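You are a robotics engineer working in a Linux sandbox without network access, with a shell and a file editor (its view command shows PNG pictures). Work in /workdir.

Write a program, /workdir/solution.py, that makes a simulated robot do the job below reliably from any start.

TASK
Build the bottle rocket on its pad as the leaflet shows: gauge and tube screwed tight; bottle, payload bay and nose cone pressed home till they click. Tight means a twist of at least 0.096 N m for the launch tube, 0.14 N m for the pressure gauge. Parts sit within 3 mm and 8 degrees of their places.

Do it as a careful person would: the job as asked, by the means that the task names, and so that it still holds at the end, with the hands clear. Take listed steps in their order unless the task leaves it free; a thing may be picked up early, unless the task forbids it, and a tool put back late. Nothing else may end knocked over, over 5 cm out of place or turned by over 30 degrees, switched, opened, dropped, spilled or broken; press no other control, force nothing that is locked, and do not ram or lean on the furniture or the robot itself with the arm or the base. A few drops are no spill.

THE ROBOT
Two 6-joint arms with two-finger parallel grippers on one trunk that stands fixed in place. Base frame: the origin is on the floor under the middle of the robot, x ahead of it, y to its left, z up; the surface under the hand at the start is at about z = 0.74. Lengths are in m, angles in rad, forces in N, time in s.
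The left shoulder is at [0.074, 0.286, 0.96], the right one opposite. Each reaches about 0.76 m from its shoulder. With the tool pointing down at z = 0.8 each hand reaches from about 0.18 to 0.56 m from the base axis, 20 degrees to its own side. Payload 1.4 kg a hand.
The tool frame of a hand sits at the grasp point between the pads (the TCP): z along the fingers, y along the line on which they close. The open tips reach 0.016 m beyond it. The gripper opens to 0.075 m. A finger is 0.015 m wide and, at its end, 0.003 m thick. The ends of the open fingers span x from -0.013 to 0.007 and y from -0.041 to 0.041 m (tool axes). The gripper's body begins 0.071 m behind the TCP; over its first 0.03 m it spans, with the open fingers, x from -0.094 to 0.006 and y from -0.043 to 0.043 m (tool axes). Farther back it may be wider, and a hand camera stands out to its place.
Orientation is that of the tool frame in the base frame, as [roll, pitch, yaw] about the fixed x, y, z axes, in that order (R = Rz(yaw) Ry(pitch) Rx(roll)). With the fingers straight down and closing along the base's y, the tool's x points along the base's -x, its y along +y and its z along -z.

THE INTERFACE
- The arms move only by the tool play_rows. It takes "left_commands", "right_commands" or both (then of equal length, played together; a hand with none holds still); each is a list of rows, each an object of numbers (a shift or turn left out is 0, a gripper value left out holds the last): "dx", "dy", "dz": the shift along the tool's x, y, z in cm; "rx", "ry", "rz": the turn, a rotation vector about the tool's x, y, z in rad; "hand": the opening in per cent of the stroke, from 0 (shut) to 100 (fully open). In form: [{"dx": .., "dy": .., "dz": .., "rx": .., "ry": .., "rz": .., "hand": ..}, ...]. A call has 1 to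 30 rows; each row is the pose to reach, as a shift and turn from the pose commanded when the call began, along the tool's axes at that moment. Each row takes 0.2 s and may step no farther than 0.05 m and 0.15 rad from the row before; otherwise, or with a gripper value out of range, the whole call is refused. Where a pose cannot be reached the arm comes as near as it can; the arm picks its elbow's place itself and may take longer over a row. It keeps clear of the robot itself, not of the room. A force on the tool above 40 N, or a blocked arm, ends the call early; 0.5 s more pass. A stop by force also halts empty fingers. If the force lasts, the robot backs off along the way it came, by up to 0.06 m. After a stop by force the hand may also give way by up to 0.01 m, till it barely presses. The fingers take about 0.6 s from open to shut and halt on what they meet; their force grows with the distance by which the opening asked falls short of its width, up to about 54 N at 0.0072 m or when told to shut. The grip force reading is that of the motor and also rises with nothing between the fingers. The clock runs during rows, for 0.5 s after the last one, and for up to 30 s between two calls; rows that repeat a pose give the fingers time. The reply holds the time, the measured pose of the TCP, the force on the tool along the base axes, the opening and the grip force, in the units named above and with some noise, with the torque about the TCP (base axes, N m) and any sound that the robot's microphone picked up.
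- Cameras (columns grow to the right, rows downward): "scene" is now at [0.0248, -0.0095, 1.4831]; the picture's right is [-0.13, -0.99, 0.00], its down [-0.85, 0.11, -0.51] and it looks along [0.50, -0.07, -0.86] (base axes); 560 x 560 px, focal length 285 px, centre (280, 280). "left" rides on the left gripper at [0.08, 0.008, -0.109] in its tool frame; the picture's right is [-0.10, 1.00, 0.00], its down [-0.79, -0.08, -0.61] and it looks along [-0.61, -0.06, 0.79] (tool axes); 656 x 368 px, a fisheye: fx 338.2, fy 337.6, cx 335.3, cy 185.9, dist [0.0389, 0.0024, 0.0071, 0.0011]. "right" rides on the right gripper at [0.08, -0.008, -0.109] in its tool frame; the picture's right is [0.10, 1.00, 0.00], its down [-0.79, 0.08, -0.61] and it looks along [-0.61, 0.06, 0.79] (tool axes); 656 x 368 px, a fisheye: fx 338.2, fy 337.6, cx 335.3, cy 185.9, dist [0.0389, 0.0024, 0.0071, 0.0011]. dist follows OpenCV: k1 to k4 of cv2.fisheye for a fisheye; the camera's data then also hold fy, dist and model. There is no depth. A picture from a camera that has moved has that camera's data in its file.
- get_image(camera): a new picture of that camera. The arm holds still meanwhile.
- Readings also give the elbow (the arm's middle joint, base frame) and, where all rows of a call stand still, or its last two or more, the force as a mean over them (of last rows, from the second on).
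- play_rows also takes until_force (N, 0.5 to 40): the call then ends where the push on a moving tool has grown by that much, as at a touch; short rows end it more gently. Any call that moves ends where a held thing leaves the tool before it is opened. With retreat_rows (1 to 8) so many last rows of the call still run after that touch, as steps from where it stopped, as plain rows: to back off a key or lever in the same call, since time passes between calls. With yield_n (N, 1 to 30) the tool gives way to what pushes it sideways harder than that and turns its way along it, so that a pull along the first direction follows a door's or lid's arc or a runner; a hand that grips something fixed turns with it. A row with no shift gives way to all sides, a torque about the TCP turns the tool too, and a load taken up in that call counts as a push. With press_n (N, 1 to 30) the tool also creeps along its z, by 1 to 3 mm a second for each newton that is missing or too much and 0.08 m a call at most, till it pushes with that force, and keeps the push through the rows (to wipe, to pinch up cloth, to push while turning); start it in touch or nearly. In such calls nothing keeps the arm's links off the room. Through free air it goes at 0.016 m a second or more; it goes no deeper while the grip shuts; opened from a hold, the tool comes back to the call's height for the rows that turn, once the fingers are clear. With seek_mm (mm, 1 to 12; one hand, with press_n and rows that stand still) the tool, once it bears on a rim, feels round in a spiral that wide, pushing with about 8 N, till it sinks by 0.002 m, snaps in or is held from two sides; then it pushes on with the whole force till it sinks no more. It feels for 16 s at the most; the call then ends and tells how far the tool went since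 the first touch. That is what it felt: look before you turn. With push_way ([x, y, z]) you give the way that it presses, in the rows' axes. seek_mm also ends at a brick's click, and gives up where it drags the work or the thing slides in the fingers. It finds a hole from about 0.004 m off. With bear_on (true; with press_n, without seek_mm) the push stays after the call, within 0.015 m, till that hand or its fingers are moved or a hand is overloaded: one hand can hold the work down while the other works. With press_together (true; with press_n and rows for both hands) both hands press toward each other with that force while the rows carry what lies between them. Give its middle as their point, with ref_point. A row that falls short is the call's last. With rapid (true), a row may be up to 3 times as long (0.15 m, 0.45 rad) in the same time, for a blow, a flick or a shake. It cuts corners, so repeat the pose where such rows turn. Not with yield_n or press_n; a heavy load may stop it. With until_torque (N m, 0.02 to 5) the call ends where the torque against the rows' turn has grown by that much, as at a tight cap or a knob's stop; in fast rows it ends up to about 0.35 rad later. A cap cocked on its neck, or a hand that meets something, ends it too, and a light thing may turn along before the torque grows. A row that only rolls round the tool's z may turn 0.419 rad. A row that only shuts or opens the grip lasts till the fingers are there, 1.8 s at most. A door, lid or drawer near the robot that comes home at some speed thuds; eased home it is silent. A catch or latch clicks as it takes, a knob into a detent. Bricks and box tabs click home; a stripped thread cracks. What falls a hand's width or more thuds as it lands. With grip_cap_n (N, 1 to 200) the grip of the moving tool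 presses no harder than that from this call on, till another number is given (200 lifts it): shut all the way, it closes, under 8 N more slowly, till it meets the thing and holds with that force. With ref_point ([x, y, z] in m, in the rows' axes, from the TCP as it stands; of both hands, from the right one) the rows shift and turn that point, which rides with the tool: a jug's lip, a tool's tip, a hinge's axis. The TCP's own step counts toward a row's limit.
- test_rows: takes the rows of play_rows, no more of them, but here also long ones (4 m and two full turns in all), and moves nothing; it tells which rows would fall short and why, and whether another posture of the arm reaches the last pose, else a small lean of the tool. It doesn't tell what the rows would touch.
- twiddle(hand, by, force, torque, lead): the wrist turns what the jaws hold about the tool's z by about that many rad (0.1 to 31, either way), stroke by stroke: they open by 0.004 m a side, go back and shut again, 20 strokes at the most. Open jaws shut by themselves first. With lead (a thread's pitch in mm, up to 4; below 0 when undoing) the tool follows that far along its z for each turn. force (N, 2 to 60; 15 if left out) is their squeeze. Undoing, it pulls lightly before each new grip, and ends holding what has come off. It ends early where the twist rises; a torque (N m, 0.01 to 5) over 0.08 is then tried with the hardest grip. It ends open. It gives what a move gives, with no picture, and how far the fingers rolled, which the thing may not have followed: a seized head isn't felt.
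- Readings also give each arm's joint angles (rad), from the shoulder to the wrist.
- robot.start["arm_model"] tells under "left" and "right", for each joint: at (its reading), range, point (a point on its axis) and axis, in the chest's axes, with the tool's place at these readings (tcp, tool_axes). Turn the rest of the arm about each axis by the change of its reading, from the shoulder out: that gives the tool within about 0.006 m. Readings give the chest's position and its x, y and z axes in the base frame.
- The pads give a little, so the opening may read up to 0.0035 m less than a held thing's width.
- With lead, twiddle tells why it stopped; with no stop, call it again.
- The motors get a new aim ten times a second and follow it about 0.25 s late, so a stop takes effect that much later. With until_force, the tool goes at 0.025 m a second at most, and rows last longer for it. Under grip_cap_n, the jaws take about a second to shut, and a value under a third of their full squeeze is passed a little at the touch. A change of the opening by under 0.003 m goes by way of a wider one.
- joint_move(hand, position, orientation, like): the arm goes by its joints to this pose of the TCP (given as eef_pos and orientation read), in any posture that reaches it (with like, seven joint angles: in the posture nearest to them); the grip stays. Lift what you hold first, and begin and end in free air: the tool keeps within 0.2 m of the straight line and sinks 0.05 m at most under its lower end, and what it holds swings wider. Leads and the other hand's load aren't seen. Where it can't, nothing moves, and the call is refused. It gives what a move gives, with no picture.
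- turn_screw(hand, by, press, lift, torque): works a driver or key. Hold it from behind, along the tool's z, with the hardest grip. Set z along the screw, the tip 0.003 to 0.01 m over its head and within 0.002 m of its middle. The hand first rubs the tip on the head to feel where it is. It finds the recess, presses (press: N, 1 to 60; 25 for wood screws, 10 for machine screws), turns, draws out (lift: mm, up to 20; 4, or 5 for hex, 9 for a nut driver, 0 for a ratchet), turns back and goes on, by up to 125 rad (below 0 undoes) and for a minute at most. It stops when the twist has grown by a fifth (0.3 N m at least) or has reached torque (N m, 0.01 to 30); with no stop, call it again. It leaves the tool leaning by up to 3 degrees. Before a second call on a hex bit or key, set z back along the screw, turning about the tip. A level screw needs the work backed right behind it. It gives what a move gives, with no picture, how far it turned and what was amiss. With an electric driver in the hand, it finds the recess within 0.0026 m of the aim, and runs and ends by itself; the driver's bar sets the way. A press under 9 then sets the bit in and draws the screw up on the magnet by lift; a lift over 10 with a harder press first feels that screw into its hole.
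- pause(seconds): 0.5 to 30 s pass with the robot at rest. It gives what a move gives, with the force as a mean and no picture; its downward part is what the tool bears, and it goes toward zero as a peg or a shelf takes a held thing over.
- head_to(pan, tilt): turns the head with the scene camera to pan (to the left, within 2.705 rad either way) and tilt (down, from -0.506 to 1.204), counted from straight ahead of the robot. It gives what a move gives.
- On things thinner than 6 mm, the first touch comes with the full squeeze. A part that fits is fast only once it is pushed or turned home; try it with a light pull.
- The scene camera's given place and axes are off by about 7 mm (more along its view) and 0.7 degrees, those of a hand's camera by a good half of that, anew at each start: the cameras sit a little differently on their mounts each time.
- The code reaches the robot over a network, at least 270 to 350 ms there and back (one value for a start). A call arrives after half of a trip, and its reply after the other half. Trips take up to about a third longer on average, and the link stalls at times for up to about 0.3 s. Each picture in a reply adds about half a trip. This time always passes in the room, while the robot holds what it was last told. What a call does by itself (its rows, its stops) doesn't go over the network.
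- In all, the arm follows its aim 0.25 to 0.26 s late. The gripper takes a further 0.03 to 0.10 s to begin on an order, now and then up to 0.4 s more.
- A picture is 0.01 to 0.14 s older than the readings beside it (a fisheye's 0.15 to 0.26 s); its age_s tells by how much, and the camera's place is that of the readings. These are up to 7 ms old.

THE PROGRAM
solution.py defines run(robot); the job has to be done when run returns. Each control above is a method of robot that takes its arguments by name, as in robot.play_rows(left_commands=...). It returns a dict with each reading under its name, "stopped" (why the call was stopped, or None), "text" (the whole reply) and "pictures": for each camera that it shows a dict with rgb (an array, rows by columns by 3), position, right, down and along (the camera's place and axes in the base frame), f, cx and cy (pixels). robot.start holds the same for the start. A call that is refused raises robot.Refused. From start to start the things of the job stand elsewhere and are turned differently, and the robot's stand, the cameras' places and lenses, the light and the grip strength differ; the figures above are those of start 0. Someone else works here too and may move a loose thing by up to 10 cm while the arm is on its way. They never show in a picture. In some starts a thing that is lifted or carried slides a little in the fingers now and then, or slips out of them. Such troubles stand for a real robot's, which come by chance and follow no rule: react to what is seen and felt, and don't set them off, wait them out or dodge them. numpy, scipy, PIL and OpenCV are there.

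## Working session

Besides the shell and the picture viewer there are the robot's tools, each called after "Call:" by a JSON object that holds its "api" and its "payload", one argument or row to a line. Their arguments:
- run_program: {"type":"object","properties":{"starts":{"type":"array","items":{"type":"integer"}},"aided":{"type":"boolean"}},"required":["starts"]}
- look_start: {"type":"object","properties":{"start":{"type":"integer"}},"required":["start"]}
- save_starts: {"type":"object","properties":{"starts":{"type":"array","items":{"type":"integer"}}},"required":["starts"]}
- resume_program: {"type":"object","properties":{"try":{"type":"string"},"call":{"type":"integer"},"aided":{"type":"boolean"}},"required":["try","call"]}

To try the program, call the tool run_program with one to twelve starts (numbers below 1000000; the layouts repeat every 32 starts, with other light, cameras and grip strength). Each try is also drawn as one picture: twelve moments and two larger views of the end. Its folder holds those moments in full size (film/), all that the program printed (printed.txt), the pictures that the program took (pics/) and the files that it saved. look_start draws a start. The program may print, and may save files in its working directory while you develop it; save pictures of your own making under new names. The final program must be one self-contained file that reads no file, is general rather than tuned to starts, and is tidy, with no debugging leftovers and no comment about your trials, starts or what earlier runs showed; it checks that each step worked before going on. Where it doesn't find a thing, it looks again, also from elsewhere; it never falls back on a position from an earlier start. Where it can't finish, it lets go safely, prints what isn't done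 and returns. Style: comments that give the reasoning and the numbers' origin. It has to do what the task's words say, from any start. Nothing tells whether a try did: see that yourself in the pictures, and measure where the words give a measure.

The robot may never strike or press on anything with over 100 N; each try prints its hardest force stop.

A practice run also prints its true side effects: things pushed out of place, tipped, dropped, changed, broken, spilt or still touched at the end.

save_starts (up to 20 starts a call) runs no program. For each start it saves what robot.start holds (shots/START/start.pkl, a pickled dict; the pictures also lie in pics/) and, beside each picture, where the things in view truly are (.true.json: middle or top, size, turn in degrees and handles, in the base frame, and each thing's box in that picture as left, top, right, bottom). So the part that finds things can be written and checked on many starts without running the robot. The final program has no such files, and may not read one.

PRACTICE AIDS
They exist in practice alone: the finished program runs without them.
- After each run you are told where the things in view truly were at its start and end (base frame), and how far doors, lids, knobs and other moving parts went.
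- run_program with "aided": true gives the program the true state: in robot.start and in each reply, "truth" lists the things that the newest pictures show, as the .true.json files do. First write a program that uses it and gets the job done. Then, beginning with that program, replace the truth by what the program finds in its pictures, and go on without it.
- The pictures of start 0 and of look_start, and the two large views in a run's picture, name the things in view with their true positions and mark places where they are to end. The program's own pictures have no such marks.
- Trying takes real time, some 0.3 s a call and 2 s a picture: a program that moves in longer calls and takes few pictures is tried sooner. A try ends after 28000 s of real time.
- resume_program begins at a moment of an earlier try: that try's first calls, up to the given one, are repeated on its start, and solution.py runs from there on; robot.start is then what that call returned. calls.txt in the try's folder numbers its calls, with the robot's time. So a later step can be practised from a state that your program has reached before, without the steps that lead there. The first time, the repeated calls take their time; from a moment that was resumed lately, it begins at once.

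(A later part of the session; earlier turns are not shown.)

Call:
{"api": "run_program", "payload": {
  "starts": [109,111,112,114,119,120,121,122,110,113,126,127],
  "aided": true
}}

```text
start 109: the program ran to its end; ended at 1347 s after 883 calls; force stops 0; side effects: none; picture: runs/038_start109/film.png
truly, at the start (base frame, m): launch pad middle [0.428, -0.102, 0.761], turned -84.0 degrees; neck seal middle [0.345, 0.108, 0.744], turned -78.0 degrees; release collar middle [0.594, -0.078, 0.763], turned -160.0 degrees; fin can middle [0.424, 0.195, 0.771], turned -73.0 degrees; rocket fin middle [0.377, -0.302, 0.778], turned -86.0 degrees; rocket fin middle [0.419, -0.299, 0.778], turned -86.0 degrees; rocket fin middle [0.461, -0.296, 0.778], turned -86.0 degrees; rocket fin middle [0.503, -0.293, 0.778], turned -86.0 degrees; ballast weight middle [0.619, -0.492, 0.749], turned -24.0 degrees; rolled parachute middle [0.573, -0.274, 0.757], turned 32.0 degrees; launch tube middle [0.578, 0.027, 0.793], turned -82.0 degrees; rocket bottle middle [0.439, 0.086, 0.809], turned -142.0 degrees; payload bay middle [0.615, -0.402, 0.756], turned -113.0 degrees; nose cone middle [0.399, -0.467, 0.786], turned -24.0 degrees; pressure gauge middle [0.284, -0.207, 0.754], turned 96.0 degrees; bottle holder middle [0.571, 0.077, 0.751], turned -82.0 degrees
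truly, at the end (base frame, m): launch pad middle [0.426, -0.102, 0.761], turned -85.0 degrees; release collar middle [0.424, -0.064, 0.785], turned -111.0 degrees; fin can middle [0.424, -0.064, 0.831], turned -85.0 degrees; rocket fin middle [0.429, -0.122, 0.844], turned -85.0 degrees; rocket fin middle [0.366, -0.069, 0.844], turned -175.0 degrees; rocket fin middle [0.482, -0.06, 0.844], turned 5.0 degrees; rocket fin middle [0.419, -0.006, 0.844], turned 95.0 degrees; launch tube middle [0.423, -0.065, 0.814], turned -44.0 degrees; rocket bottle middle [0.424, -0.064, 0.86], turned 148.0 degrees; payload bay middle [0.424, -0.064, 0.924], turned -69.0 degrees; nose cone middle [0.424, -0.064, 0.979], turned 30.0 degrees; pressure gauge middle [0.398, -0.177, 0.776], turned 132.0 degrees; fin holder middle [0.435, -0.295, 0.747], turned -86.0 degrees
29 gauge+; 58 screw gauge; 141 tube+++; 197 screw tube; 254 seal; 257 !the seal has moved; 259 aside bottle++; 324 collar+; 373 can+; 409 fin+; 458 fin++; 528 fin+; 574 fin++; 639 askew -4.0; 639 turn can 4 False; 658 askew -0.4; 658 bottle+; 711 askew -0.1; 711 bay+; 754 ballast++; 801 chute+; 840 nose+; 881 askew -0.3 | cpu 95 real 33 min

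start 111: the program ran to its end; ended at 1751 s after 1203 calls; force stops 0; side effects: none; picture: runs/038_start111/film.png
truly, at the start (base frame, m): launch pad middle [0.485, -0.114, 0.761], turned -92.0 degrees; neck seal middle [0.638, -0.129, 0.744], turned -2.0 degrees; release collar middle [0.447, 0.1, 0.763], turned -106.0 degrees; fin can middle [0.449, 0.211, 0.771], turned -143.0 degrees; rocket fin middle [0.356, -0.313, 0.778], turned -87.0 degrees; rocket fin middle [0.398, -0.311, 0.778], turned -87.0 degrees; rocket fin middle [0.44, -0.309, 0.778], turned -87.0 degrees; rocket fin middle [0.482, -0.307, 0.778], turned -87.0 degrees; ballast weight middle [0.352, -0.162, 0.749], turned -138.0 degrees; rolled parachute middle [0.649, -0.247, 0.757], turned 174.0 degrees; launch tube middle [0.71, 0.076, 0.793], turned -109.0 degrees; rocket bottle middle [0.718, 0.308, 0.809], turned 174.0 degrees; payload bay middle [0.646, -0.331, 0.756], turned 30.0 degrees; nose cone middle [0.497, -0.412, 0.786], turned -126.0 degrees; pressure gauge middle [0.552, 0.111, 0.754], turned -176.0 degrees; fin holder middle [0.419, -0.308, 0.747], turned -87.0 degrees
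truly, at the end (base frame, m): launch pad middle [0.482, -0.113, 0.761], turned -93.0 degrees; release collar middle [0.484, -0.075, 0.785], turned -135.0 degrees; fin can middle [0.483, -0.075, 0.831], turned -3.0 degrees; rocket fin middle [0.485, -0.017, 0.844], turned 87.0 degrees; rocket fin middle [0.541, -0.078, 0.844], turned -3.0 degrees; rocket fin middle [0.48, -0.133, 0.844], turned -93.0 degrees; rocket fin middle [0.425, -0.072, 0.844], turned 177.0 degrees; ballast weight middle [0.352, -0.162, 0.749], turned -138.0 degrees; rolled parachute middle [0.649, -0.247, 0.757], turned 174.0 degrees; launch tube middle [0.484, -0.075, 0.814], turned -105.0 degrees; rocket bottle middle [0.483, -0.075, 0.86], turned 128.0 degrees; payload bay middle [0.483, -0.075, 0.924], turned 58.0 degrees; nose cone middle [0.497, -0.412, 0.786], turned -126.0 degrees; pressure gauge middle [0.444, -0.184, 0.776], turned 167.0 degrees; fin holder middle [0.415, -0.308, 0.747], turned -88.0 degrees
29 gauge++; 73 screw gauge; 157 tube+; 192 screw tube; 279 seal+; 329 !the seal does not sit in its place; 329 seal; 329 tap; 345 !the seal does not sit in its place; 345 seal; 345 tap; 361 !the seal does not sit in its place; 361 seal; 375 !the left arm was stopped: stopped in row 1 (left hand): the held th; 380 seal+; 425 collar+; 469 can; 481 !the left arm was stopped: stopped in row 1 (left hand): the held th; 485 seek can+; 534 fin+; 581 fin++++++++++++; 824 !the fin does not go in; 828 fin+; 864 fin; 864 turn can 81 False+; 934 fin; 934 turn can 89 False+; 1003 askew 0.4; 1003 bottle++++++++; 1149 askew -0.4; 1149 bay+; 1195 ballast; END Enough() | cpu 130 real 45 min

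start 112: the program ran to its end; ended at 1513 s after 986 calls; force stops 0; side effects: none; picture: runs/038_start112/film.png
truly, at the start (base frame, m): launch pad middle [0.391, 0.042, 0.761], turned 38.0 degrees; neck seal middle [0.413, 0.376, 0.744], turned -14.0 degrees; release collar middle [0.285, 0.233, 0.763], turned -84.0 degrees; fin can middle [0.309, 0.469, 0.771], turned 115.0 degrees; rocket fin middle [0.41, -0.168, 0.778], turned -100.0 degrees; rocket fin middle [0.452, -0.175, 0.778], turned -100.0 degrees; rocket fin middle [0.493, -0.183, 0.778], turned -100.0 degrees; rocket fin middle [0.534, -0.19, 0.778], turned -100.0 degrees; ballast weight middle [0.358, -0.383, 0.749], turned -175.0 degrees; rolled parachute middle [0.244, -0.126, 0.757], turned -8.0 degrees; launch tube middle [0.589, 0.172, 0.793], turned -85.0 degrees; rocket bottle middle [0.481, 0.268, 0.809], turned 65.0 degrees; payload bay middle [0.63, 0.074, 0.756], turned -61.0 degrees; nose cone middle [0.249, -0.196, 0.786], turned 82.0 degrees; pressure gauge middle [0.253, 0.313, 0.754], turned -38.0 degrees; bottle holder middle [0.585, 0.222, 0.751], turned -85.0 degrees
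truly, at the end (base frame, m): launch pad middle [0.39, 0.043, 0.761], turned 37.0 degrees; release collar middle [0.361, 0.02, 0.785], turned -100.0 degrees; fin can middle [0.361, 0.019, 0.831], turned -142.0 degrees; rocket fin middle [0.407, 0.055, 0.844], turned 38.0 degrees; rocket fin middle [0.325, 0.065, 0.844], turned 128.0 degrees; rocket fin middle [0.397, -0.026, 0.844], turned -52.0 degrees; rocket fin middle [0.315, -0.016, 0.844], turned -142.0 degrees; launch tube middle [0.36, 0.02, 0.814], turned -82.0 degrees; rocket bottle middle [0.361, 0.019, 0.86], turned 18.0 degrees; payload bay middle [0.361, 0.019, 0.924], turned -85.0 degrees; nose cone middle [0.361, 0.019, 0.979], turned 119.0 degrees; pressure gauge middle [0.469, 0.059, 0.776], turned -43.0 degrees
29 gauge+; 58 screw gauge; 130 tube+; 161 screw tube; 214 seal+; 263 !the seal does not sit in its place; 263 seal; 263 tap; 278 !the seal does not sit in its place; 278 seal; 278 tap; 290 collar+; 336 can; 339 !the can has moved; 341 can+; 378 fin+; 423 fin++; 489 fin; 489 turn can 121 False+; 557 fin; 557 turn can 90 False+; 619 askew 6.8; 619 turn can -7 False; 636 askew 0.6; 636 bottle++++++++++; 830 askew 0.4; 830 bay+; 870 ballast+; 904 chute+; 939 nose+; 984 askew 0.3 | cpu 112 real 38 min

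start 114: the program ran to its end; ended at 1497 s after 970 calls; force stops 0; side effects: none; picture: runs/038_start114/film.png
truly, at the start (base frame, m): launch pad middle [0.443, 0.054, 0.761], turned 12.0 degrees; neck seal middle [0.432, 0.187, 0.744], turned -4.0 degrees; release collar middle [0.331, 0.258, 0.763], turned 161.0 degrees; fin can middle [0.227, 0.141, 0.771], turned 176.0 degrees; rocket fin middle [0.31, -0.164, 0.778], turned -74.0 degrees; rocket fin middle [0.351, -0.152, 0.778], turned -74.0 degrees; rocket fin middle [0.391, -0.141, 0.778], turned -74.0 degrees; rocket fin middle [0.432, -0.129, 0.778], turned -74.0 degrees; ballast weight middle [0.254, -0.249, 0.749], turned 15.0 degrees; rolled parachute middle [0.503, -0.073, 0.757], turned -3.0 degrees; launch tube middle [0.511, 0.292, 0.793], turned -82.0 degrees; rocket bottle middle [0.549, 0.383, 0.809], turned -115.0 degrees; payload bay middle [0.221, 0.015, 0.756], turned 155.0 degrees; nose cone middle [0.375, -0.26, 0.786], turned -81.0 degrees; pressure gauge middle [0.344, 0.434, 0.754], turned 38.0 degrees; fin holder middle [0.37, -0.144, 0.747], turned -74.0 degrees
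truly, at the end (base frame, m): launch pad middle [0.442, 0.053, 0.761], turned 12.0 degrees; release collar middle [0.406, 0.045, 0.785], turned 64.0 degrees; fin can middle [0.407, 0.045, 0.831], turned -167.0 degrees; rocket fin middle [0.463, 0.059, 0.844], turned 13.0 degrees; rocket fin middle [0.42, -0.011, 0.844], turned -77.0 degrees; rocket fin middle [0.393, 0.101, 0.844], turned 103.0 degrees; rocket fin middle [0.35, 0.032, 0.844], turned -167.0 degrees; launch tube middle [0.406, 0.045, 0.814], turned -78.0 degrees; rocket bottle middle [0.407, 0.045, 0.86], turned -157.0 degrees; payload bay middle [0.407, 0.045, 0.924], turned -74.0 degrees; nose cone middle [0.407, 0.045, 0.979], turned -47.0 degrees; pressure gauge middle [0.521, 0.034, 0.776], turned 9.0 degrees
29 gauge+; 60 screw gauge; 154 tube+; 185 screw tube; 243 seal; 259 !the seal is no longer between the fingers; 259 seek seal+; 300 !the left arm was stopped: stopped in row 1 (left hand): the held th; 306 seal; 310 collar+; 352 can+; 391 fin+; 438 fin++++; 540 fin+; 588 fin; 588 turn can 96 False+; 658 askew -1.0; 658 bottle+++++; 784 askew -1.2; 784 bay; 787 !the bay has moved; 787 bay+; 835 ballast+; 874 chute+; 910 nose++; 968 askew 0.4 | cpu 99 real 37 min

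start 119: the program ran to its end; ended at 1845 s after 1160 calls; force stops 0; side effects: none; picture: runs/038_start119/film.png
truly, at the start (base frame, m): launch pad middle [0.494, 0.093, 0.761], turned 157.0 degrees; neck seal middle [0.434, 0.278, 0.744], turned 33.0 degrees; release collar middle [0.318, 0.297, 0.763], turned -48.0 degrees; fin can middle [0.342, 0.426, 0.771], turned -70.0 degrees; rocket fin middle [0.335, -0.122, 0.778], turned -75.0 degrees; rocket fin middle [0.375, -0.112, 0.778], turned -75.0 degrees; rocket fin middle [0.416, -0.101, 0.778], turned -75.0 degrees; rocket fin middle [0.457, -0.091, 0.778], turned -75.0 degrees; ballast weight middle [0.303, 0.036, 0.749], turned 104.0 degrees; rolled parachute middle [0.462, -0.226, 0.757], turned -125.0 degrees; launch tube middle [0.474, 0.355, 0.793], turned -81.0 degrees; rocket bottle middle [0.669, 0.313, 0.809], turned -102.0 degrees; payload bay middle [0.592, -0.066, 0.756], turned 90.0 degrees; nose cone middle [0.32, -0.273, 0.786], turned 12.0 degrees; pressure gauge middle [0.771, 0.334, 0.754], turned 22.0 degrees; fin holder middle [0.395, -0.104, 0.747], turned -75.0 degrees
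truly, at the end (base frame, m): launch pad middle [0.494, 0.093, 0.761], turned 157.0 degrees; release collar middle [0.529, 0.079, 0.785], turned -159.0 degrees; fin can middle [0.529, 0.078, 0.831], turned 67.0 degrees; rocket fin middle [0.552, 0.132, 0.844], turned 67.0 degrees; rocket fin middle [0.476, 0.102, 0.844], turned 157.0 degrees; rocket fin middle [0.507, 0.025, 0.844], turned -113.0 degrees; launch tube middle [0.529, 0.079, 0.814], turned -72.0 degrees; rocket bottle middle [0.529, 0.078, 0.86], turned -132.0 degrees; payload bay middle [0.529, 0.078, 0.924], turned 93.0 degrees; nose cone middle [0.529, 0.078, 0.979], turned 49.0 degrees; pressure gauge middle [0.441, 0.154, 0.776], turned 63.0 degrees; bottle holder middle [0.466, 0.405, 0.751], turned -82.0 degrees
29 gauge; 29 aside bottle+++; 101 screw gauge; 184 tube+; 214 screw tube; 289 seal; 307 !the seal is no longer between the fingers; 307 seek seal+; 364 !the seal does not sit in its place; 364 seal; 364 tap; 379 !the seal does not sit in its place; 379 seal; 393 !the left arm was stopped: stopped in row 4 (left hand): the held th; 401 collar++; 455 can+; 492 fin++; 570 fin++; 641 fin; 641 turn can -74 False; 664 turn can -13 False++; 757 fin; 757 turn can -90 False; 776 turn can -10 False++; 866 askew -30.2; 866 turn can 30 False; 884 askew -0.1; 884 bottle++++; 991 askew 0.0; 991 bay+; 1039 ballast+; 1075 chute+; 1113 nose+; 1158 askew -0.4 | cpu 144 real 44 min

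start 120: the program ran to its end; ended at 1760 s after 1223 calls; force stops 0; side effects: br collar is still touched; picture: runs/038_start120/film.png
truly, at the start (base frame, m): launch pad middle [0.326, 0.043, 0.761], turned -90.0 degrees; neck seal middle [0.521, 0.049, 0.744], turned -57.0 degrees; release collar middle [0.187, -0.003, 0.763], turned 34.0 degrees; fin can middle [0.376, 0.3, 0.771], turned -82.0 degrees; rocket fin middle [0.286, -0.184, 0.778], turned -89.0 degrees; rocket fin middle [0.328, -0.183, 0.778], turned -89.0 degrees; rocket fin middle [0.37, -0.182, 0.778], turned -89.0 degrees; rocket fin middle [0.412, -0.181, 0.778], turned -89.0 degrees; ballast weight middle [0.2, -0.182, 0.749], turned -58.0 degrees; rolled parachute middle [0.448, -0.26, 0.757], turned 69.0 degrees; launch tube middle [0.498, 0.206, 0.793], turned -114.0 degrees; rocket bottle middle [0.382, 0.401, 0.809], turned -126.0 degrees; payload bay middle [0.516, -0.166, 0.756], turned -168.0 degrees; nose cone middle [0.31, -0.405, 0.786], turned 169.0 degrees; pressure gauge middle [0.478, -0.037, 0.754], turned 169.0 degrees; fin holder middle [0.349, -0.18, 0.747], turned -89.0 degrees
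truly, at the end (base frame, m): launch pad middle [0.326, 0.043, 0.761], turned -90.0 degrees; neck seal middle [0.287, 0.077, 0.766], turned -89.0 degrees; release collar middle [0.326, 0.08, 0.832], turned 95.0 degrees; fin can middle [0.376, 0.3, 0.771], turned -82.0 degrees; rocket fin middle [0.286, -0.184, 0.778], turned -89.0 degrees; rocket fin middle [0.328, -0.183, 0.778], turned -89.0 degrees; rocket fin middle [0.37, -0.182, 0.778], turned -89.0 degrees; rocket fin middle [0.412, -0.181, 0.778], turned -89.0 degrees; ballast weight middle [0.2, -0.182, 0.749], turned -58.0 degrees; rolled parachute middle [0.448, -0.26, 0.757], turned 69.0 degrees; launch tube middle [0.326, 0.081, 0.814], turned -100.0 degrees; rocket bottle middle [0.382, 0.401, 0.809], turned -126.0 degrees; payload bay middle [0.516, -0.166, 0.756], turned -168.0 degrees; nose cone middle [0.31, -0.405, 0.786], turned 169.0 degrees; pressure gauge middle [0.291, -0.029, 0.776], turned -129.0 degrees; bottle holder middle [0.518, 0.251, 0.751], turned -114.0 degrees
29 gauge+; 60 screw gauge; 150 tube+; 181 screw tube; 240 seal+; 289 !the seal does not sit in its place; 289 seal; 289 tap; 305 !the seal does not sit in its place; 305 seal; 305 tap; 320 !the seal does not sit in its place; 320 seal; 335 !the left arm was stopped: stopped in row 1 (left hand): the held th; 346 collar++++++++; 500 !the left arm was stopped: out of reach; 504 collar++++++++++++; 709 !the collar does not go in; 713 aside collar+; 727 collar++++++++++++; 929 !the collar does not go in; 1146 collar++++; END Enough() | cpu 130 real 45 min

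start 121: the program ran to its end; ended at 1360 s after 888 calls; force stops 0; side effects: none; picture: runs/038_start121/film.png
truly, at the start (base frame, m): launch pad middle [0.432, 0.056, 0.761], turned -116.0 degrees; neck seal middle [0.645, 0.342, 0.744], turned -170.0 degrees; release collar middle [0.256, -0.031, 0.763], turned 102.0 degrees; fin can middle [0.37, 0.294, 0.771], turned -5.0 degrees; rocket fin middle [0.264, -0.196, 0.778], turned -74.0 degrees; rocket fin middle [0.305, -0.184, 0.778], turned -74.0 degrees; rocket fin middle [0.345, -0.173, 0.778], turned -74.0 degrees; rocket fin middle [0.385, -0.161, 0.778], turned -74.0 degrees; ballast weight middle [0.57, -0.355, 0.749], turned -135.0 degrees; rolled parachute middle [0.48, -0.293, 0.757], turned -137.0 degrees; launch tube middle [0.509, 0.25, 0.793], turned -90.0 degrees; rocket bottle middle [0.495, 0.478, 0.809], turned 174.0 degrees; payload bay middle [0.314, -0.346, 0.756], turned 43.0 degrees; nose cone middle [0.576, -0.249, 0.786], turned -38.0 degrees; pressure gauge middle [0.275, 0.078, 0.754], turned -173.0 degrees; fin holder middle [0.324, -0.176, 0.747], turned -74.0 degrees
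truly, at the end (base frame, m): launch pad middle [0.431, 0.057, 0.761], turned -117.0 degrees; release collar middle [0.448, 0.091, 0.785], turned 160.0 degrees; fin can middle [0.448, 0.091, 0.831], turned 152.0 degrees; rocket fin middle [0.397, 0.118, 0.844], turned 152.0 degrees; rocket fin middle [0.476, 0.142, 0.844], turned 62.0 degrees; rocket fin middle [0.5, 0.063, 0.844], turned -28.0 degrees; rocket fin middle [0.421, 0.039, 0.844], turned -118.0 degrees; launch tube middle [0.448, 0.09, 0.814], turned -66.0 degrees; rocket bottle middle [0.448, 0.091, 0.86], turned 123.0 degrees; payload bay middle [0.448, 0.091, 0.924], turned 32.0 degrees; nose cone middle [0.448, 0.091, 0.979], turned 5.0 degrees; pressure gauge middle [0.367, 0.008, 0.776], turned -150.0 degrees
29 gauge+; 58 screw gauge; 138 tube+; 169 screw tube; 233 seal+; 271 collar+; 310 can+; 346 fin+++++; 482 fin+; 527 fin; 527 turn can 133 False+; 596 fin; 596 turn can 91 False+; 666 askew -1.2; 666 bottle++; 730 askew -1.4; 730 bay+; 767 ballast+; 803 chute+; 841 nose+; 886 askew -1.4 | cpu 83 real 34 min

start 122: the program ran to its end; ended at 1449 s after 945 calls; force stops 0; side effects: none; picture: runs/038_start122/film.png
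truly, at the start (base frame, m): launch pad middle [0.459, 0.113, 0.761], turned 168.0 degrees; neck seal middle [0.339, 0.329, 0.744], turned -19.0 degrees; release collar middle [0.45, 0.349, 0.763], turned -92.0 degrees; fin can middle [0.565, 0.545, 0.771], turned -64.0 degrees; rocket fin middle [0.429, -0.104, 0.778], turned -92.0 degrees; rocket fin middle [0.471, -0.105, 0.778], turned -92.0 degrees; rocket fin middle [0.513, -0.106, 0.778], turned -92.0 degrees; rocket fin middle [0.555, -0.108, 0.778], turned -92.0 degrees; ballast weight middle [0.357, -0.1, 0.749], turned -17.0 degrees; rolled parachute middle [0.548, -0.211, 0.757], turned 46.0 degrees; launch tube middle [0.689, 0.293, 0.793], turned -92.0 degrees; rocket bottle middle [0.659, 0.089, 0.809], turned -82.0 degrees; payload bay middle [0.391, -0.321, 0.756], turned -169.0 degrees; nose cone middle [0.653, -0.07, 0.786], turned 93.0 degrees; pressure gauge middle [0.584, 0.389, 0.754], turned 100.0 degrees
truly, at the end (base frame, m): launch pad middle [0.459, 0.113, 0.761], turned 168.0 degrees; release collar middle [0.496, 0.104, 0.785], turned -129.0 degrees; fin can middle [0.496, 0.104, 0.831], turned 74.0 degrees; rocket fin middle [0.513, 0.159, 0.844], turned 72.0 degrees; rocket fin middle [0.44, 0.118, 0.844], turned 169.0 degrees; rocket fin middle [0.479, 0.049, 0.844], turned -107.0 degrees; rocket bottle middle [0.496, 0.104, 0.86], turned -81.0 degrees; payload bay middle [0.496, 0.104, 0.924], turned -95.0 degrees; nose cone middle [0.496, 0.104, 0.979], turned 111.0 degrees; pressure gauge middle [0.396, 0.162, 0.776], turned 107.0 degrees
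29 gauge+; 64 screw gauge; 146 tube+; 176 screw tube; 233 seal+; 270 collar++; 324 can+; 362 fin++; 428 fin; 428 turn can -27 False++; 509 fin; 509 turn can -93 False+; 575 fin; 575 turn can -92 False+; 646 askew 1.4; 646 bottle+; 699 askew 1.6; 699 bay; 710 !the bay is not where it was; 710 seek bay+; 759 ballast+++; 821 chute+; 858 nose+; 904 askew 21.4; 904 turn can -21 False; 923 askew -19.6; 923 turn can 20 False; 944 askew -2.1 | cpu 103 real 37 min

start 110: the program ran to its end; ended at 745 s after 352 calls; force stops 0; side effects: none; picture: runs/038_start110/film.png
truly, at the start (base frame, m): launch pad middle [0.516, -0.093, 0.761], turned -84.0 degrees; neck seal middle [0.679, -0.14, 0.744], turned -179.0 degrees; release collar middle [0.372, -0.143, 0.763], turned 160.0 degrees; fin can middle [0.389, 0.215, 0.771], turned -66.0 degrees; rocket fin middle [0.462, -0.323, 0.778], turned -96.0 degrees; rocket fin middle [0.504, -0.327, 0.778], turned -96.0 degrees; rocket fin middle [0.546, -0.332, 0.778], turned -96.0 degrees; rocket fin middle [0.587, -0.336, 0.778], turned -96.0 degrees; ballast weight middle [0.405, -0.514, 0.749], turned 160.0 degrees; rolled parachute middle [0.355, -0.291, 0.757], turned -68.0 degrees; launch tube middle [0.741, 0.075, 0.793], turned -100.0 degrees; rocket bottle middle [0.55, 0.16, 0.809], turned -160.0 degrees; payload bay middle [0.683, -0.342, 0.756], turned 1.0 degrees; nose cone middle [0.537, -0.466, 0.786], turned -37.0 degrees; pressure gauge middle [0.38, 0.055, 0.754], turned -174.0 degrees; fin holder middle [0.525, -0.327, 0.747], turned -96.0 degrees
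truly, at the end (base frame, m): launch pad middle [0.515, -0.093, 0.761], turned -85.0 degrees; neck seal middle [0.679, -0.14, 0.744], turned -179.0 degrees; release collar middle [0.372, -0.143, 0.763], turned 160.0 degrees; fin can middle [0.389, 0.215, 0.771], turned -66.0 degrees; rocket fin middle [0.462, -0.323, 0.778], turned -96.0 degrees; rocket fin middle [0.504, -0.327, 0.778], turned -96.0 degrees; rocket fin middle [0.546, -0.332, 0.778], turned -96.0 degrees; rocket fin middle [0.587, -0.336, 0.778], turned -96.0 degrees; ballast weight middle [0.405, -0.514, 0.749], turned 160.0 degrees; rolled parachute middle [0.355, -0.291, 0.757], turned -68.0 degrees; launch tube middle [0.741, 0.075, 0.793], turned -100.0 degrees; rocket bottle middle [0.55, 0.16, 0.809], turned -160.0 degrees; payload bay middle [0.683, -0.342, 0.756], turned 1.0 degrees; nose cone middle [0.537, -0.466, 0.786], turned -37.0 degrees; pressure gauge middle [0.487, -0.168, 0.776], turned -170.0 degrees; fin holder middle [0.525, -0.327, 0.747], turned -96.0 degrees
29 gauge+; 63 screw gauge; 150 tube; 154 !the tube is not where it was; 154 seek tube; 163 !the tube is not where it was; 163 tube; 163 seek tube; 178 !the tube is not where it was; 178 tube; 178 seek tube; 197 !the tube is not where it was; 197 tube; 197 seek tube; 222 !the tube is not where it was; 222 tube; 222 seek tube; 248 !the tube is not to be seen; 248 tube; 248 seek tube; 274 !the tube is not to be seen; 274 tube; 274 seek tube; 300 !the tube is not to be seen; 300 tube; 300 seek tube; 326 !the tube is not to be seen; 326 tube; 326 seek tube; 352 !the tube is not to be seen; END Trouble('the tube is not to be seen') | cpu 50 real 15 min

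start 113: the program ran to its end; ended at 1885 s after 1107 calls; force stops 0; side effects: none; picture: runs/038_start113/film.png
truly, at the start (base frame, m): launch pad middle [0.455, -0.037, 0.761], turned 174.0 degrees; neck seal middle [0.717, -0.011, 0.744], turned -165.0 degrees; release collar middle [0.381, 0.212, 0.763], turned -141.0 degrees; fin can middle [0.453, 0.361, 0.771], turned 79.0 degrees; rocket fin middle [0.454, -0.248, 0.778], turned -80.0 degrees; rocket fin middle [0.495, -0.241, 0.778], turned -80.0 degrees; rocket fin middle [0.537, -0.234, 0.778], turned -80.0 degrees; rocket fin middle [0.578, -0.227, 0.778], turned -80.0 degrees; ballast weight middle [0.581, -0.439, 0.749], turned -58.0 degrees; rolled parachute middle [0.58, -0.348, 0.757], turned -106.0 degrees; launch tube middle [0.648, 0.246, 0.793], turned -109.0 degrees; rocket bottle middle [0.731, 0.09, 0.809], turned 93.0 degrees; payload bay middle [0.671, -0.092, 0.756], turned 94.0 degrees; nose cone middle [0.41, -0.418, 0.786], turned -54.0 degrees; pressure gauge middle [0.504, 0.174, 0.754], turned -33.0 degrees; fin holder middle [0.515, -0.235, 0.747], turned -80.0 degrees
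truly, at the end (base frame, m): launch pad middle [0.455, -0.036, 0.761], turned 173.0 degrees; release collar middle [0.493, -0.041, 0.785], turned -165.0 degrees; fin can middle [0.493, -0.04, 0.831], turned 82.0 degrees; rocket fin middle [0.485, -0.098, 0.844], turned -98.0 degrees; rocket fin middle [0.551, -0.048, 0.844], turned -8.0 degrees; rocket fin middle [0.436, -0.033, 0.844], turned 172.0 degrees; rocket fin middle [0.501, 0.017, 0.844], turned 82.0 degrees; launch tube middle [0.493, -0.041, 0.814], turned -96.0 degrees; rocket bottle middle [0.493, -0.04, 0.86], turned 75.0 degrees; payload bay middle [0.493, -0.04, 0.924], turned 95.0 degrees; nose cone middle [0.493, -0.04, 0.979], turned -44.0 degrees; pressure gauge middle [0.387, 0.007, 0.776], turned -20.0 degrees; fin holder middle [0.51, -0.236, 0.747], turned -80.0 degrees; bottle holder middle [0.663, 0.293, 0.751], turned -109.0 degrees
29 gauge+; 66 screw gauge; 138 tube+++++; 225 screw tube; 327 seal; 327 rake seal; 344 seek seal; 351 !no way to bring the seal to its place; 351 seal; 351 seek seal; 358 !no way to bring the seal to its place; 358 seal; 358 seek seal; 376 !no way to bring the seal to its place; 376 seal; 376 seek seal; 421 !the seal is no longer between the fingers; 421 seal; 421 seek seal+; 485 collar; 488 !the collar has moved; 488 collar+; 535 can; 538 !the can has moved; 544 can+; 581 fin++; 649 fin+; 693 fin; 693 turn can 82 False+++; 799 fin+++; 890 askew -0.7; 890 bottle+; 941 askew -0.3; 941 bay; 957 !the bay does not sit in the hand as it did; 960 bay+; 989 ballast+; 1027 chute+; 1064 nose+; 1107 askew -0.5; END Enough() | cpu 167 real 45 min

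start 126: the program ran to its end; ended at 1519 s after 957 calls; force stops 0; side effects: none; picture: runs/038_start126/film.png
truly, at the start (base frame, m): launch pad middle [0.5, -0.063, 0.761], turned -90.0 degrees; neck seal middle [0.36, -0.06, 0.744], turned 51.0 degrees; release collar middle [0.508, 0.14, 0.763], turned -126.0 degrees; fin can middle [0.463, 0.353, 0.771], turned -62.0 degrees; rocket fin middle [0.361, -0.286, 0.778], turned -90.0 degrees; rocket fin middle [0.403, -0.285, 0.778], turned -90.0 degrees; rocket fin middle [0.445, -0.285, 0.778], turned -90.0 degrees; rocket fin middle [0.487, -0.285, 0.778], turned -90.0 degrees; ballast weight middle [0.581, -0.35, 0.749], turned 64.0 degrees; rolled parachute middle [0.622, -0.074, 0.757], turned 44.0 degrees; launch tube middle [0.644, 0.145, 0.793], turned -107.0 degrees; rocket bottle middle [0.656, -0.007, 0.809], turned -82.0 degrees; payload bay middle [0.637, -0.222, 0.756], turned 171.0 degrees; nose cone middle [0.506, -0.481, 0.786], turned 69.0 degrees; pressure gauge middle [0.367, 0.14, 0.754], turned 48.0 degrees; fin holder middle [0.424, -0.283, 0.747], turned -90.0 degrees
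truly, at the end (base frame, m): launch pad middle [0.5, -0.063, 0.761], turned -90.0 degrees; release collar middle [0.5, -0.025, 0.785], turned -134.0 degrees; fin can middle [0.5, -0.025, 0.831], turned 91.0 degrees; rocket fin middle [0.558, -0.024, 0.844], turned 1.0 degrees; rocket fin middle [0.499, 0.033, 0.844], turned 91.0 degrees; rocket fin middle [0.5, -0.083, 0.844], turned -89.0 degrees; rocket fin middle [0.442, -0.025, 0.844], turned -179.0 degrees; launch tube middle [0.5, -0.025, 0.814], turned -79.0 degrees; rocket bottle middle [0.5, -0.025, 0.86], turned -97.0 degrees; payload bay middle [0.5, -0.025, 0.924], turned -159.0 degrees; nose cone middle [0.5, -0.025, 0.979], turned 120.0 degrees; pressure gauge middle [0.465, -0.135, 0.776], turned 61.0 degrees; fin holder middle [0.421, -0.283, 0.747], turned -89.0 degrees
29 gauge+; 64 screw gauge; 143 tube++; 191 screw tube; 257 seal; 279 !the seal is no longer between the fingers; 279 seek seal+; 327 collar+; 373 can+; 409 fin+; 457 fin+++; 545 fin; 545 turn can 84 False+; 610 fin; 610 turn can 90 False; 630 turn can 30 False++++; 754 askew -0.3; 754 bottle+; 803 askew 0.9; 803 bay+; 842 ballast+; 877 chute+; 914 nose+; 955 askew 1.2 | cpu 107 real 37 min

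start 127: the program ran to its end; ended at 1795 s after 1133 calls; force stops 0; side effects: br weight is still touched; picture: runs/038_start127/film.png
truly, at the start (base frame, m): launch pad middle [0.536, 0.055, 0.761], turned 121.0 degrees; neck seal middle [0.706, 0.267, 0.744], turned -89.0 degrees; release collar middle [0.314, 0.396, 0.763], turned 10.0 degrees; fin can middle [0.337, 0.069, 0.771], turned 167.0 degrees; rocket fin middle [0.364, -0.183, 0.778], turned -90.0 degrees; rocket fin middle [0.406, -0.183, 0.778], turned -90.0 degrees; rocket fin middle [0.448, -0.184, 0.778], turned -90.0 degrees; rocket fin middle [0.49, -0.184, 0.778], turned -90.0 degrees; ballast weight middle [0.337, -0.305, 0.749], turned -32.0 degrees; rolled parachute middle [0.297, -0.155, 0.757], turned -147.0 degrees; launch tube middle [0.586, 0.263, 0.793], turned -88.0 degrees; rocket bottle middle [0.45, 0.269, 0.809], turned -70.0 degrees; payload bay middle [0.574, -0.183, 0.756], turned -53.0 degrees; nose cone middle [0.464, -0.302, 0.786], turned 0.0 degrees; pressure gauge middle [0.368, 0.306, 0.754], turned 177.0 degrees; fin holder middle [0.427, -0.181, 0.747], turned -90.0 degrees
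truly, at the end (base frame, m): launch pad middle [0.536, 0.055, 0.761], turned 121.0 degrees; release collar middle [0.557, 0.023, 0.785], turned -143.0 degrees; fin can middle [0.556, 0.023, 0.832], turned -148.0 degrees; rocket fin middle [0.605, 0.054, 0.844], turned 32.0 degrees; rocket fin middle [0.586, -0.026, 0.844], turned -58.0 degrees; rocket fin middle [0.524, 0.071, 0.843], turned 124.0 degrees; rocket fin middle [0.507, -0.008, 0.843], turned -148.0 degrees; ballast weight middle [0.554, 0.023, 0.942], turned -7.0 degrees; rolled parachute middle [0.297, -0.155, 0.757], turned -147.0 degrees; launch tube middle [0.556, 0.023, 0.814], turned -119.0 degrees; rocket bottle middle [0.556, 0.023, 0.86], turned -128.0 degrees; payload bay middle [0.555, 0.023, 0.924], turned -44.0 degrees; nose cone middle [0.517, -0.328, 0.786], turned -1.0 degrees; pressure gauge middle [0.529, 0.135, 0.776], turned -97.0 degrees; fin holder middle [0.423, -0.181, 0.747], turned -90.0 degrees; bottle holder middle [0.583, 0.313, 0.751], turned -89.0 degrees
29 gauge+; 58 screw gauge; 169 tube+; 203 screw tube; 280 seal+; 328 !the seal does not sit in its place; 328 seal; 328 tap; 343 !the seal does not sit in its place; 343 seal; 343 tap; 358 !the seal does not sit in its place; 358 seal+; 407 seal; 407 tap; 423 !the seal does not sit in its place; 423 seal; 423 tap; 439 !the seal does not sit in its place; 439 seal; 454 !the left arm was stopped: stopped in row 4 (left hand): the held th; 457 seal+; 493 !the seal does not sit in its place; 493 seal; 493 tap; 509 !the seal does not sit in its place; 509 seal+; 546 collar+; 587 can+; 624 fin++; 692 fin+; 739 fin; 739 turn can -132 False; 761 turn can -22 False+++++; 908 fin; 908 turn can -94 False; 931 turn can -4 False+; 998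 askew 1.8; 998 bottle+; 1053 askew 1.1; 1053 bay+; 1099 ballast+; END Enough() | cpu 113 real 45 min
```

```bash
cd /workdir; ls; ls runs | tail -15; wc -l src/*.py dev.py
```

```text
an1.py
an2.py
an3.py
an4.py
an5.py
an6.py
arm1.py
att.py
body.py
build.py
cache.py
cap.pkl
cap.py
colours
conf.py
crops.py
cs.py
cy.py
cy2.py
dev.py
e1.py
e10.py
e11.py
e12.py
e13.py
e2.py
e3.py
e9.py
es.py
es2.py
es_030_start12.pkl
es_030_start3.pkl
fa.py
fall.py
fg.py
fitted
fl.py
fy.py
geo.pkl
geo.py
gfit.py
gmm.py
gv.py
h2.py
hs.pkl
hs.py
hy.py
jd.pkl
jd.py
jd2.py
jq.py
kin0.py
ks.py
ks_all.txt
lagst.py
lg.py
lib0.py
lib1.py
lk.py
mess.py
mont.py
moved.py
ms.py
mv.py
off.py
old
ov.py
pc.py
pics
px.pkl
px.py
px2.py
raw.py
reg.py
rp.py
runs
s0.pkl
s4.pkl
sb.py
sets.pkl
sfm.py
sh.py
sheet.py
shots
shx.py
solution.py
sq.py
src
start0
sub.py
sv.py
sv2.out
sv2.py
sv3.py
syn.py
t.py
t2.py
t3.py
tab.py
train.py
train2.py
tt.py
v
wd.py
why.py
worlds
x_ring.py
x_survey.py
x_sync.py
035_start0
036_start0
037_start46
038_start109
038_start110
038_start111
038_start112
038_start113
038_start114
038_start119
038_start120
038_start121
038_start122
038_start126
038_start127
   141 src/a_base.py
   164 src/b_shape.py
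   127 src/c_parts.py
    71 src/d_arm_model.py
   189 src/e_world.py
   257 src/f_view.py
   412 src/g_sight.py
   154 src/h_space.py
   122 src/i_arm.py
   382 src/j_plan.py
   148 src/k_scout.py
   313 src/l_hands.py
   374 src/m_job.py
    92 dev.py
  2946 total
```

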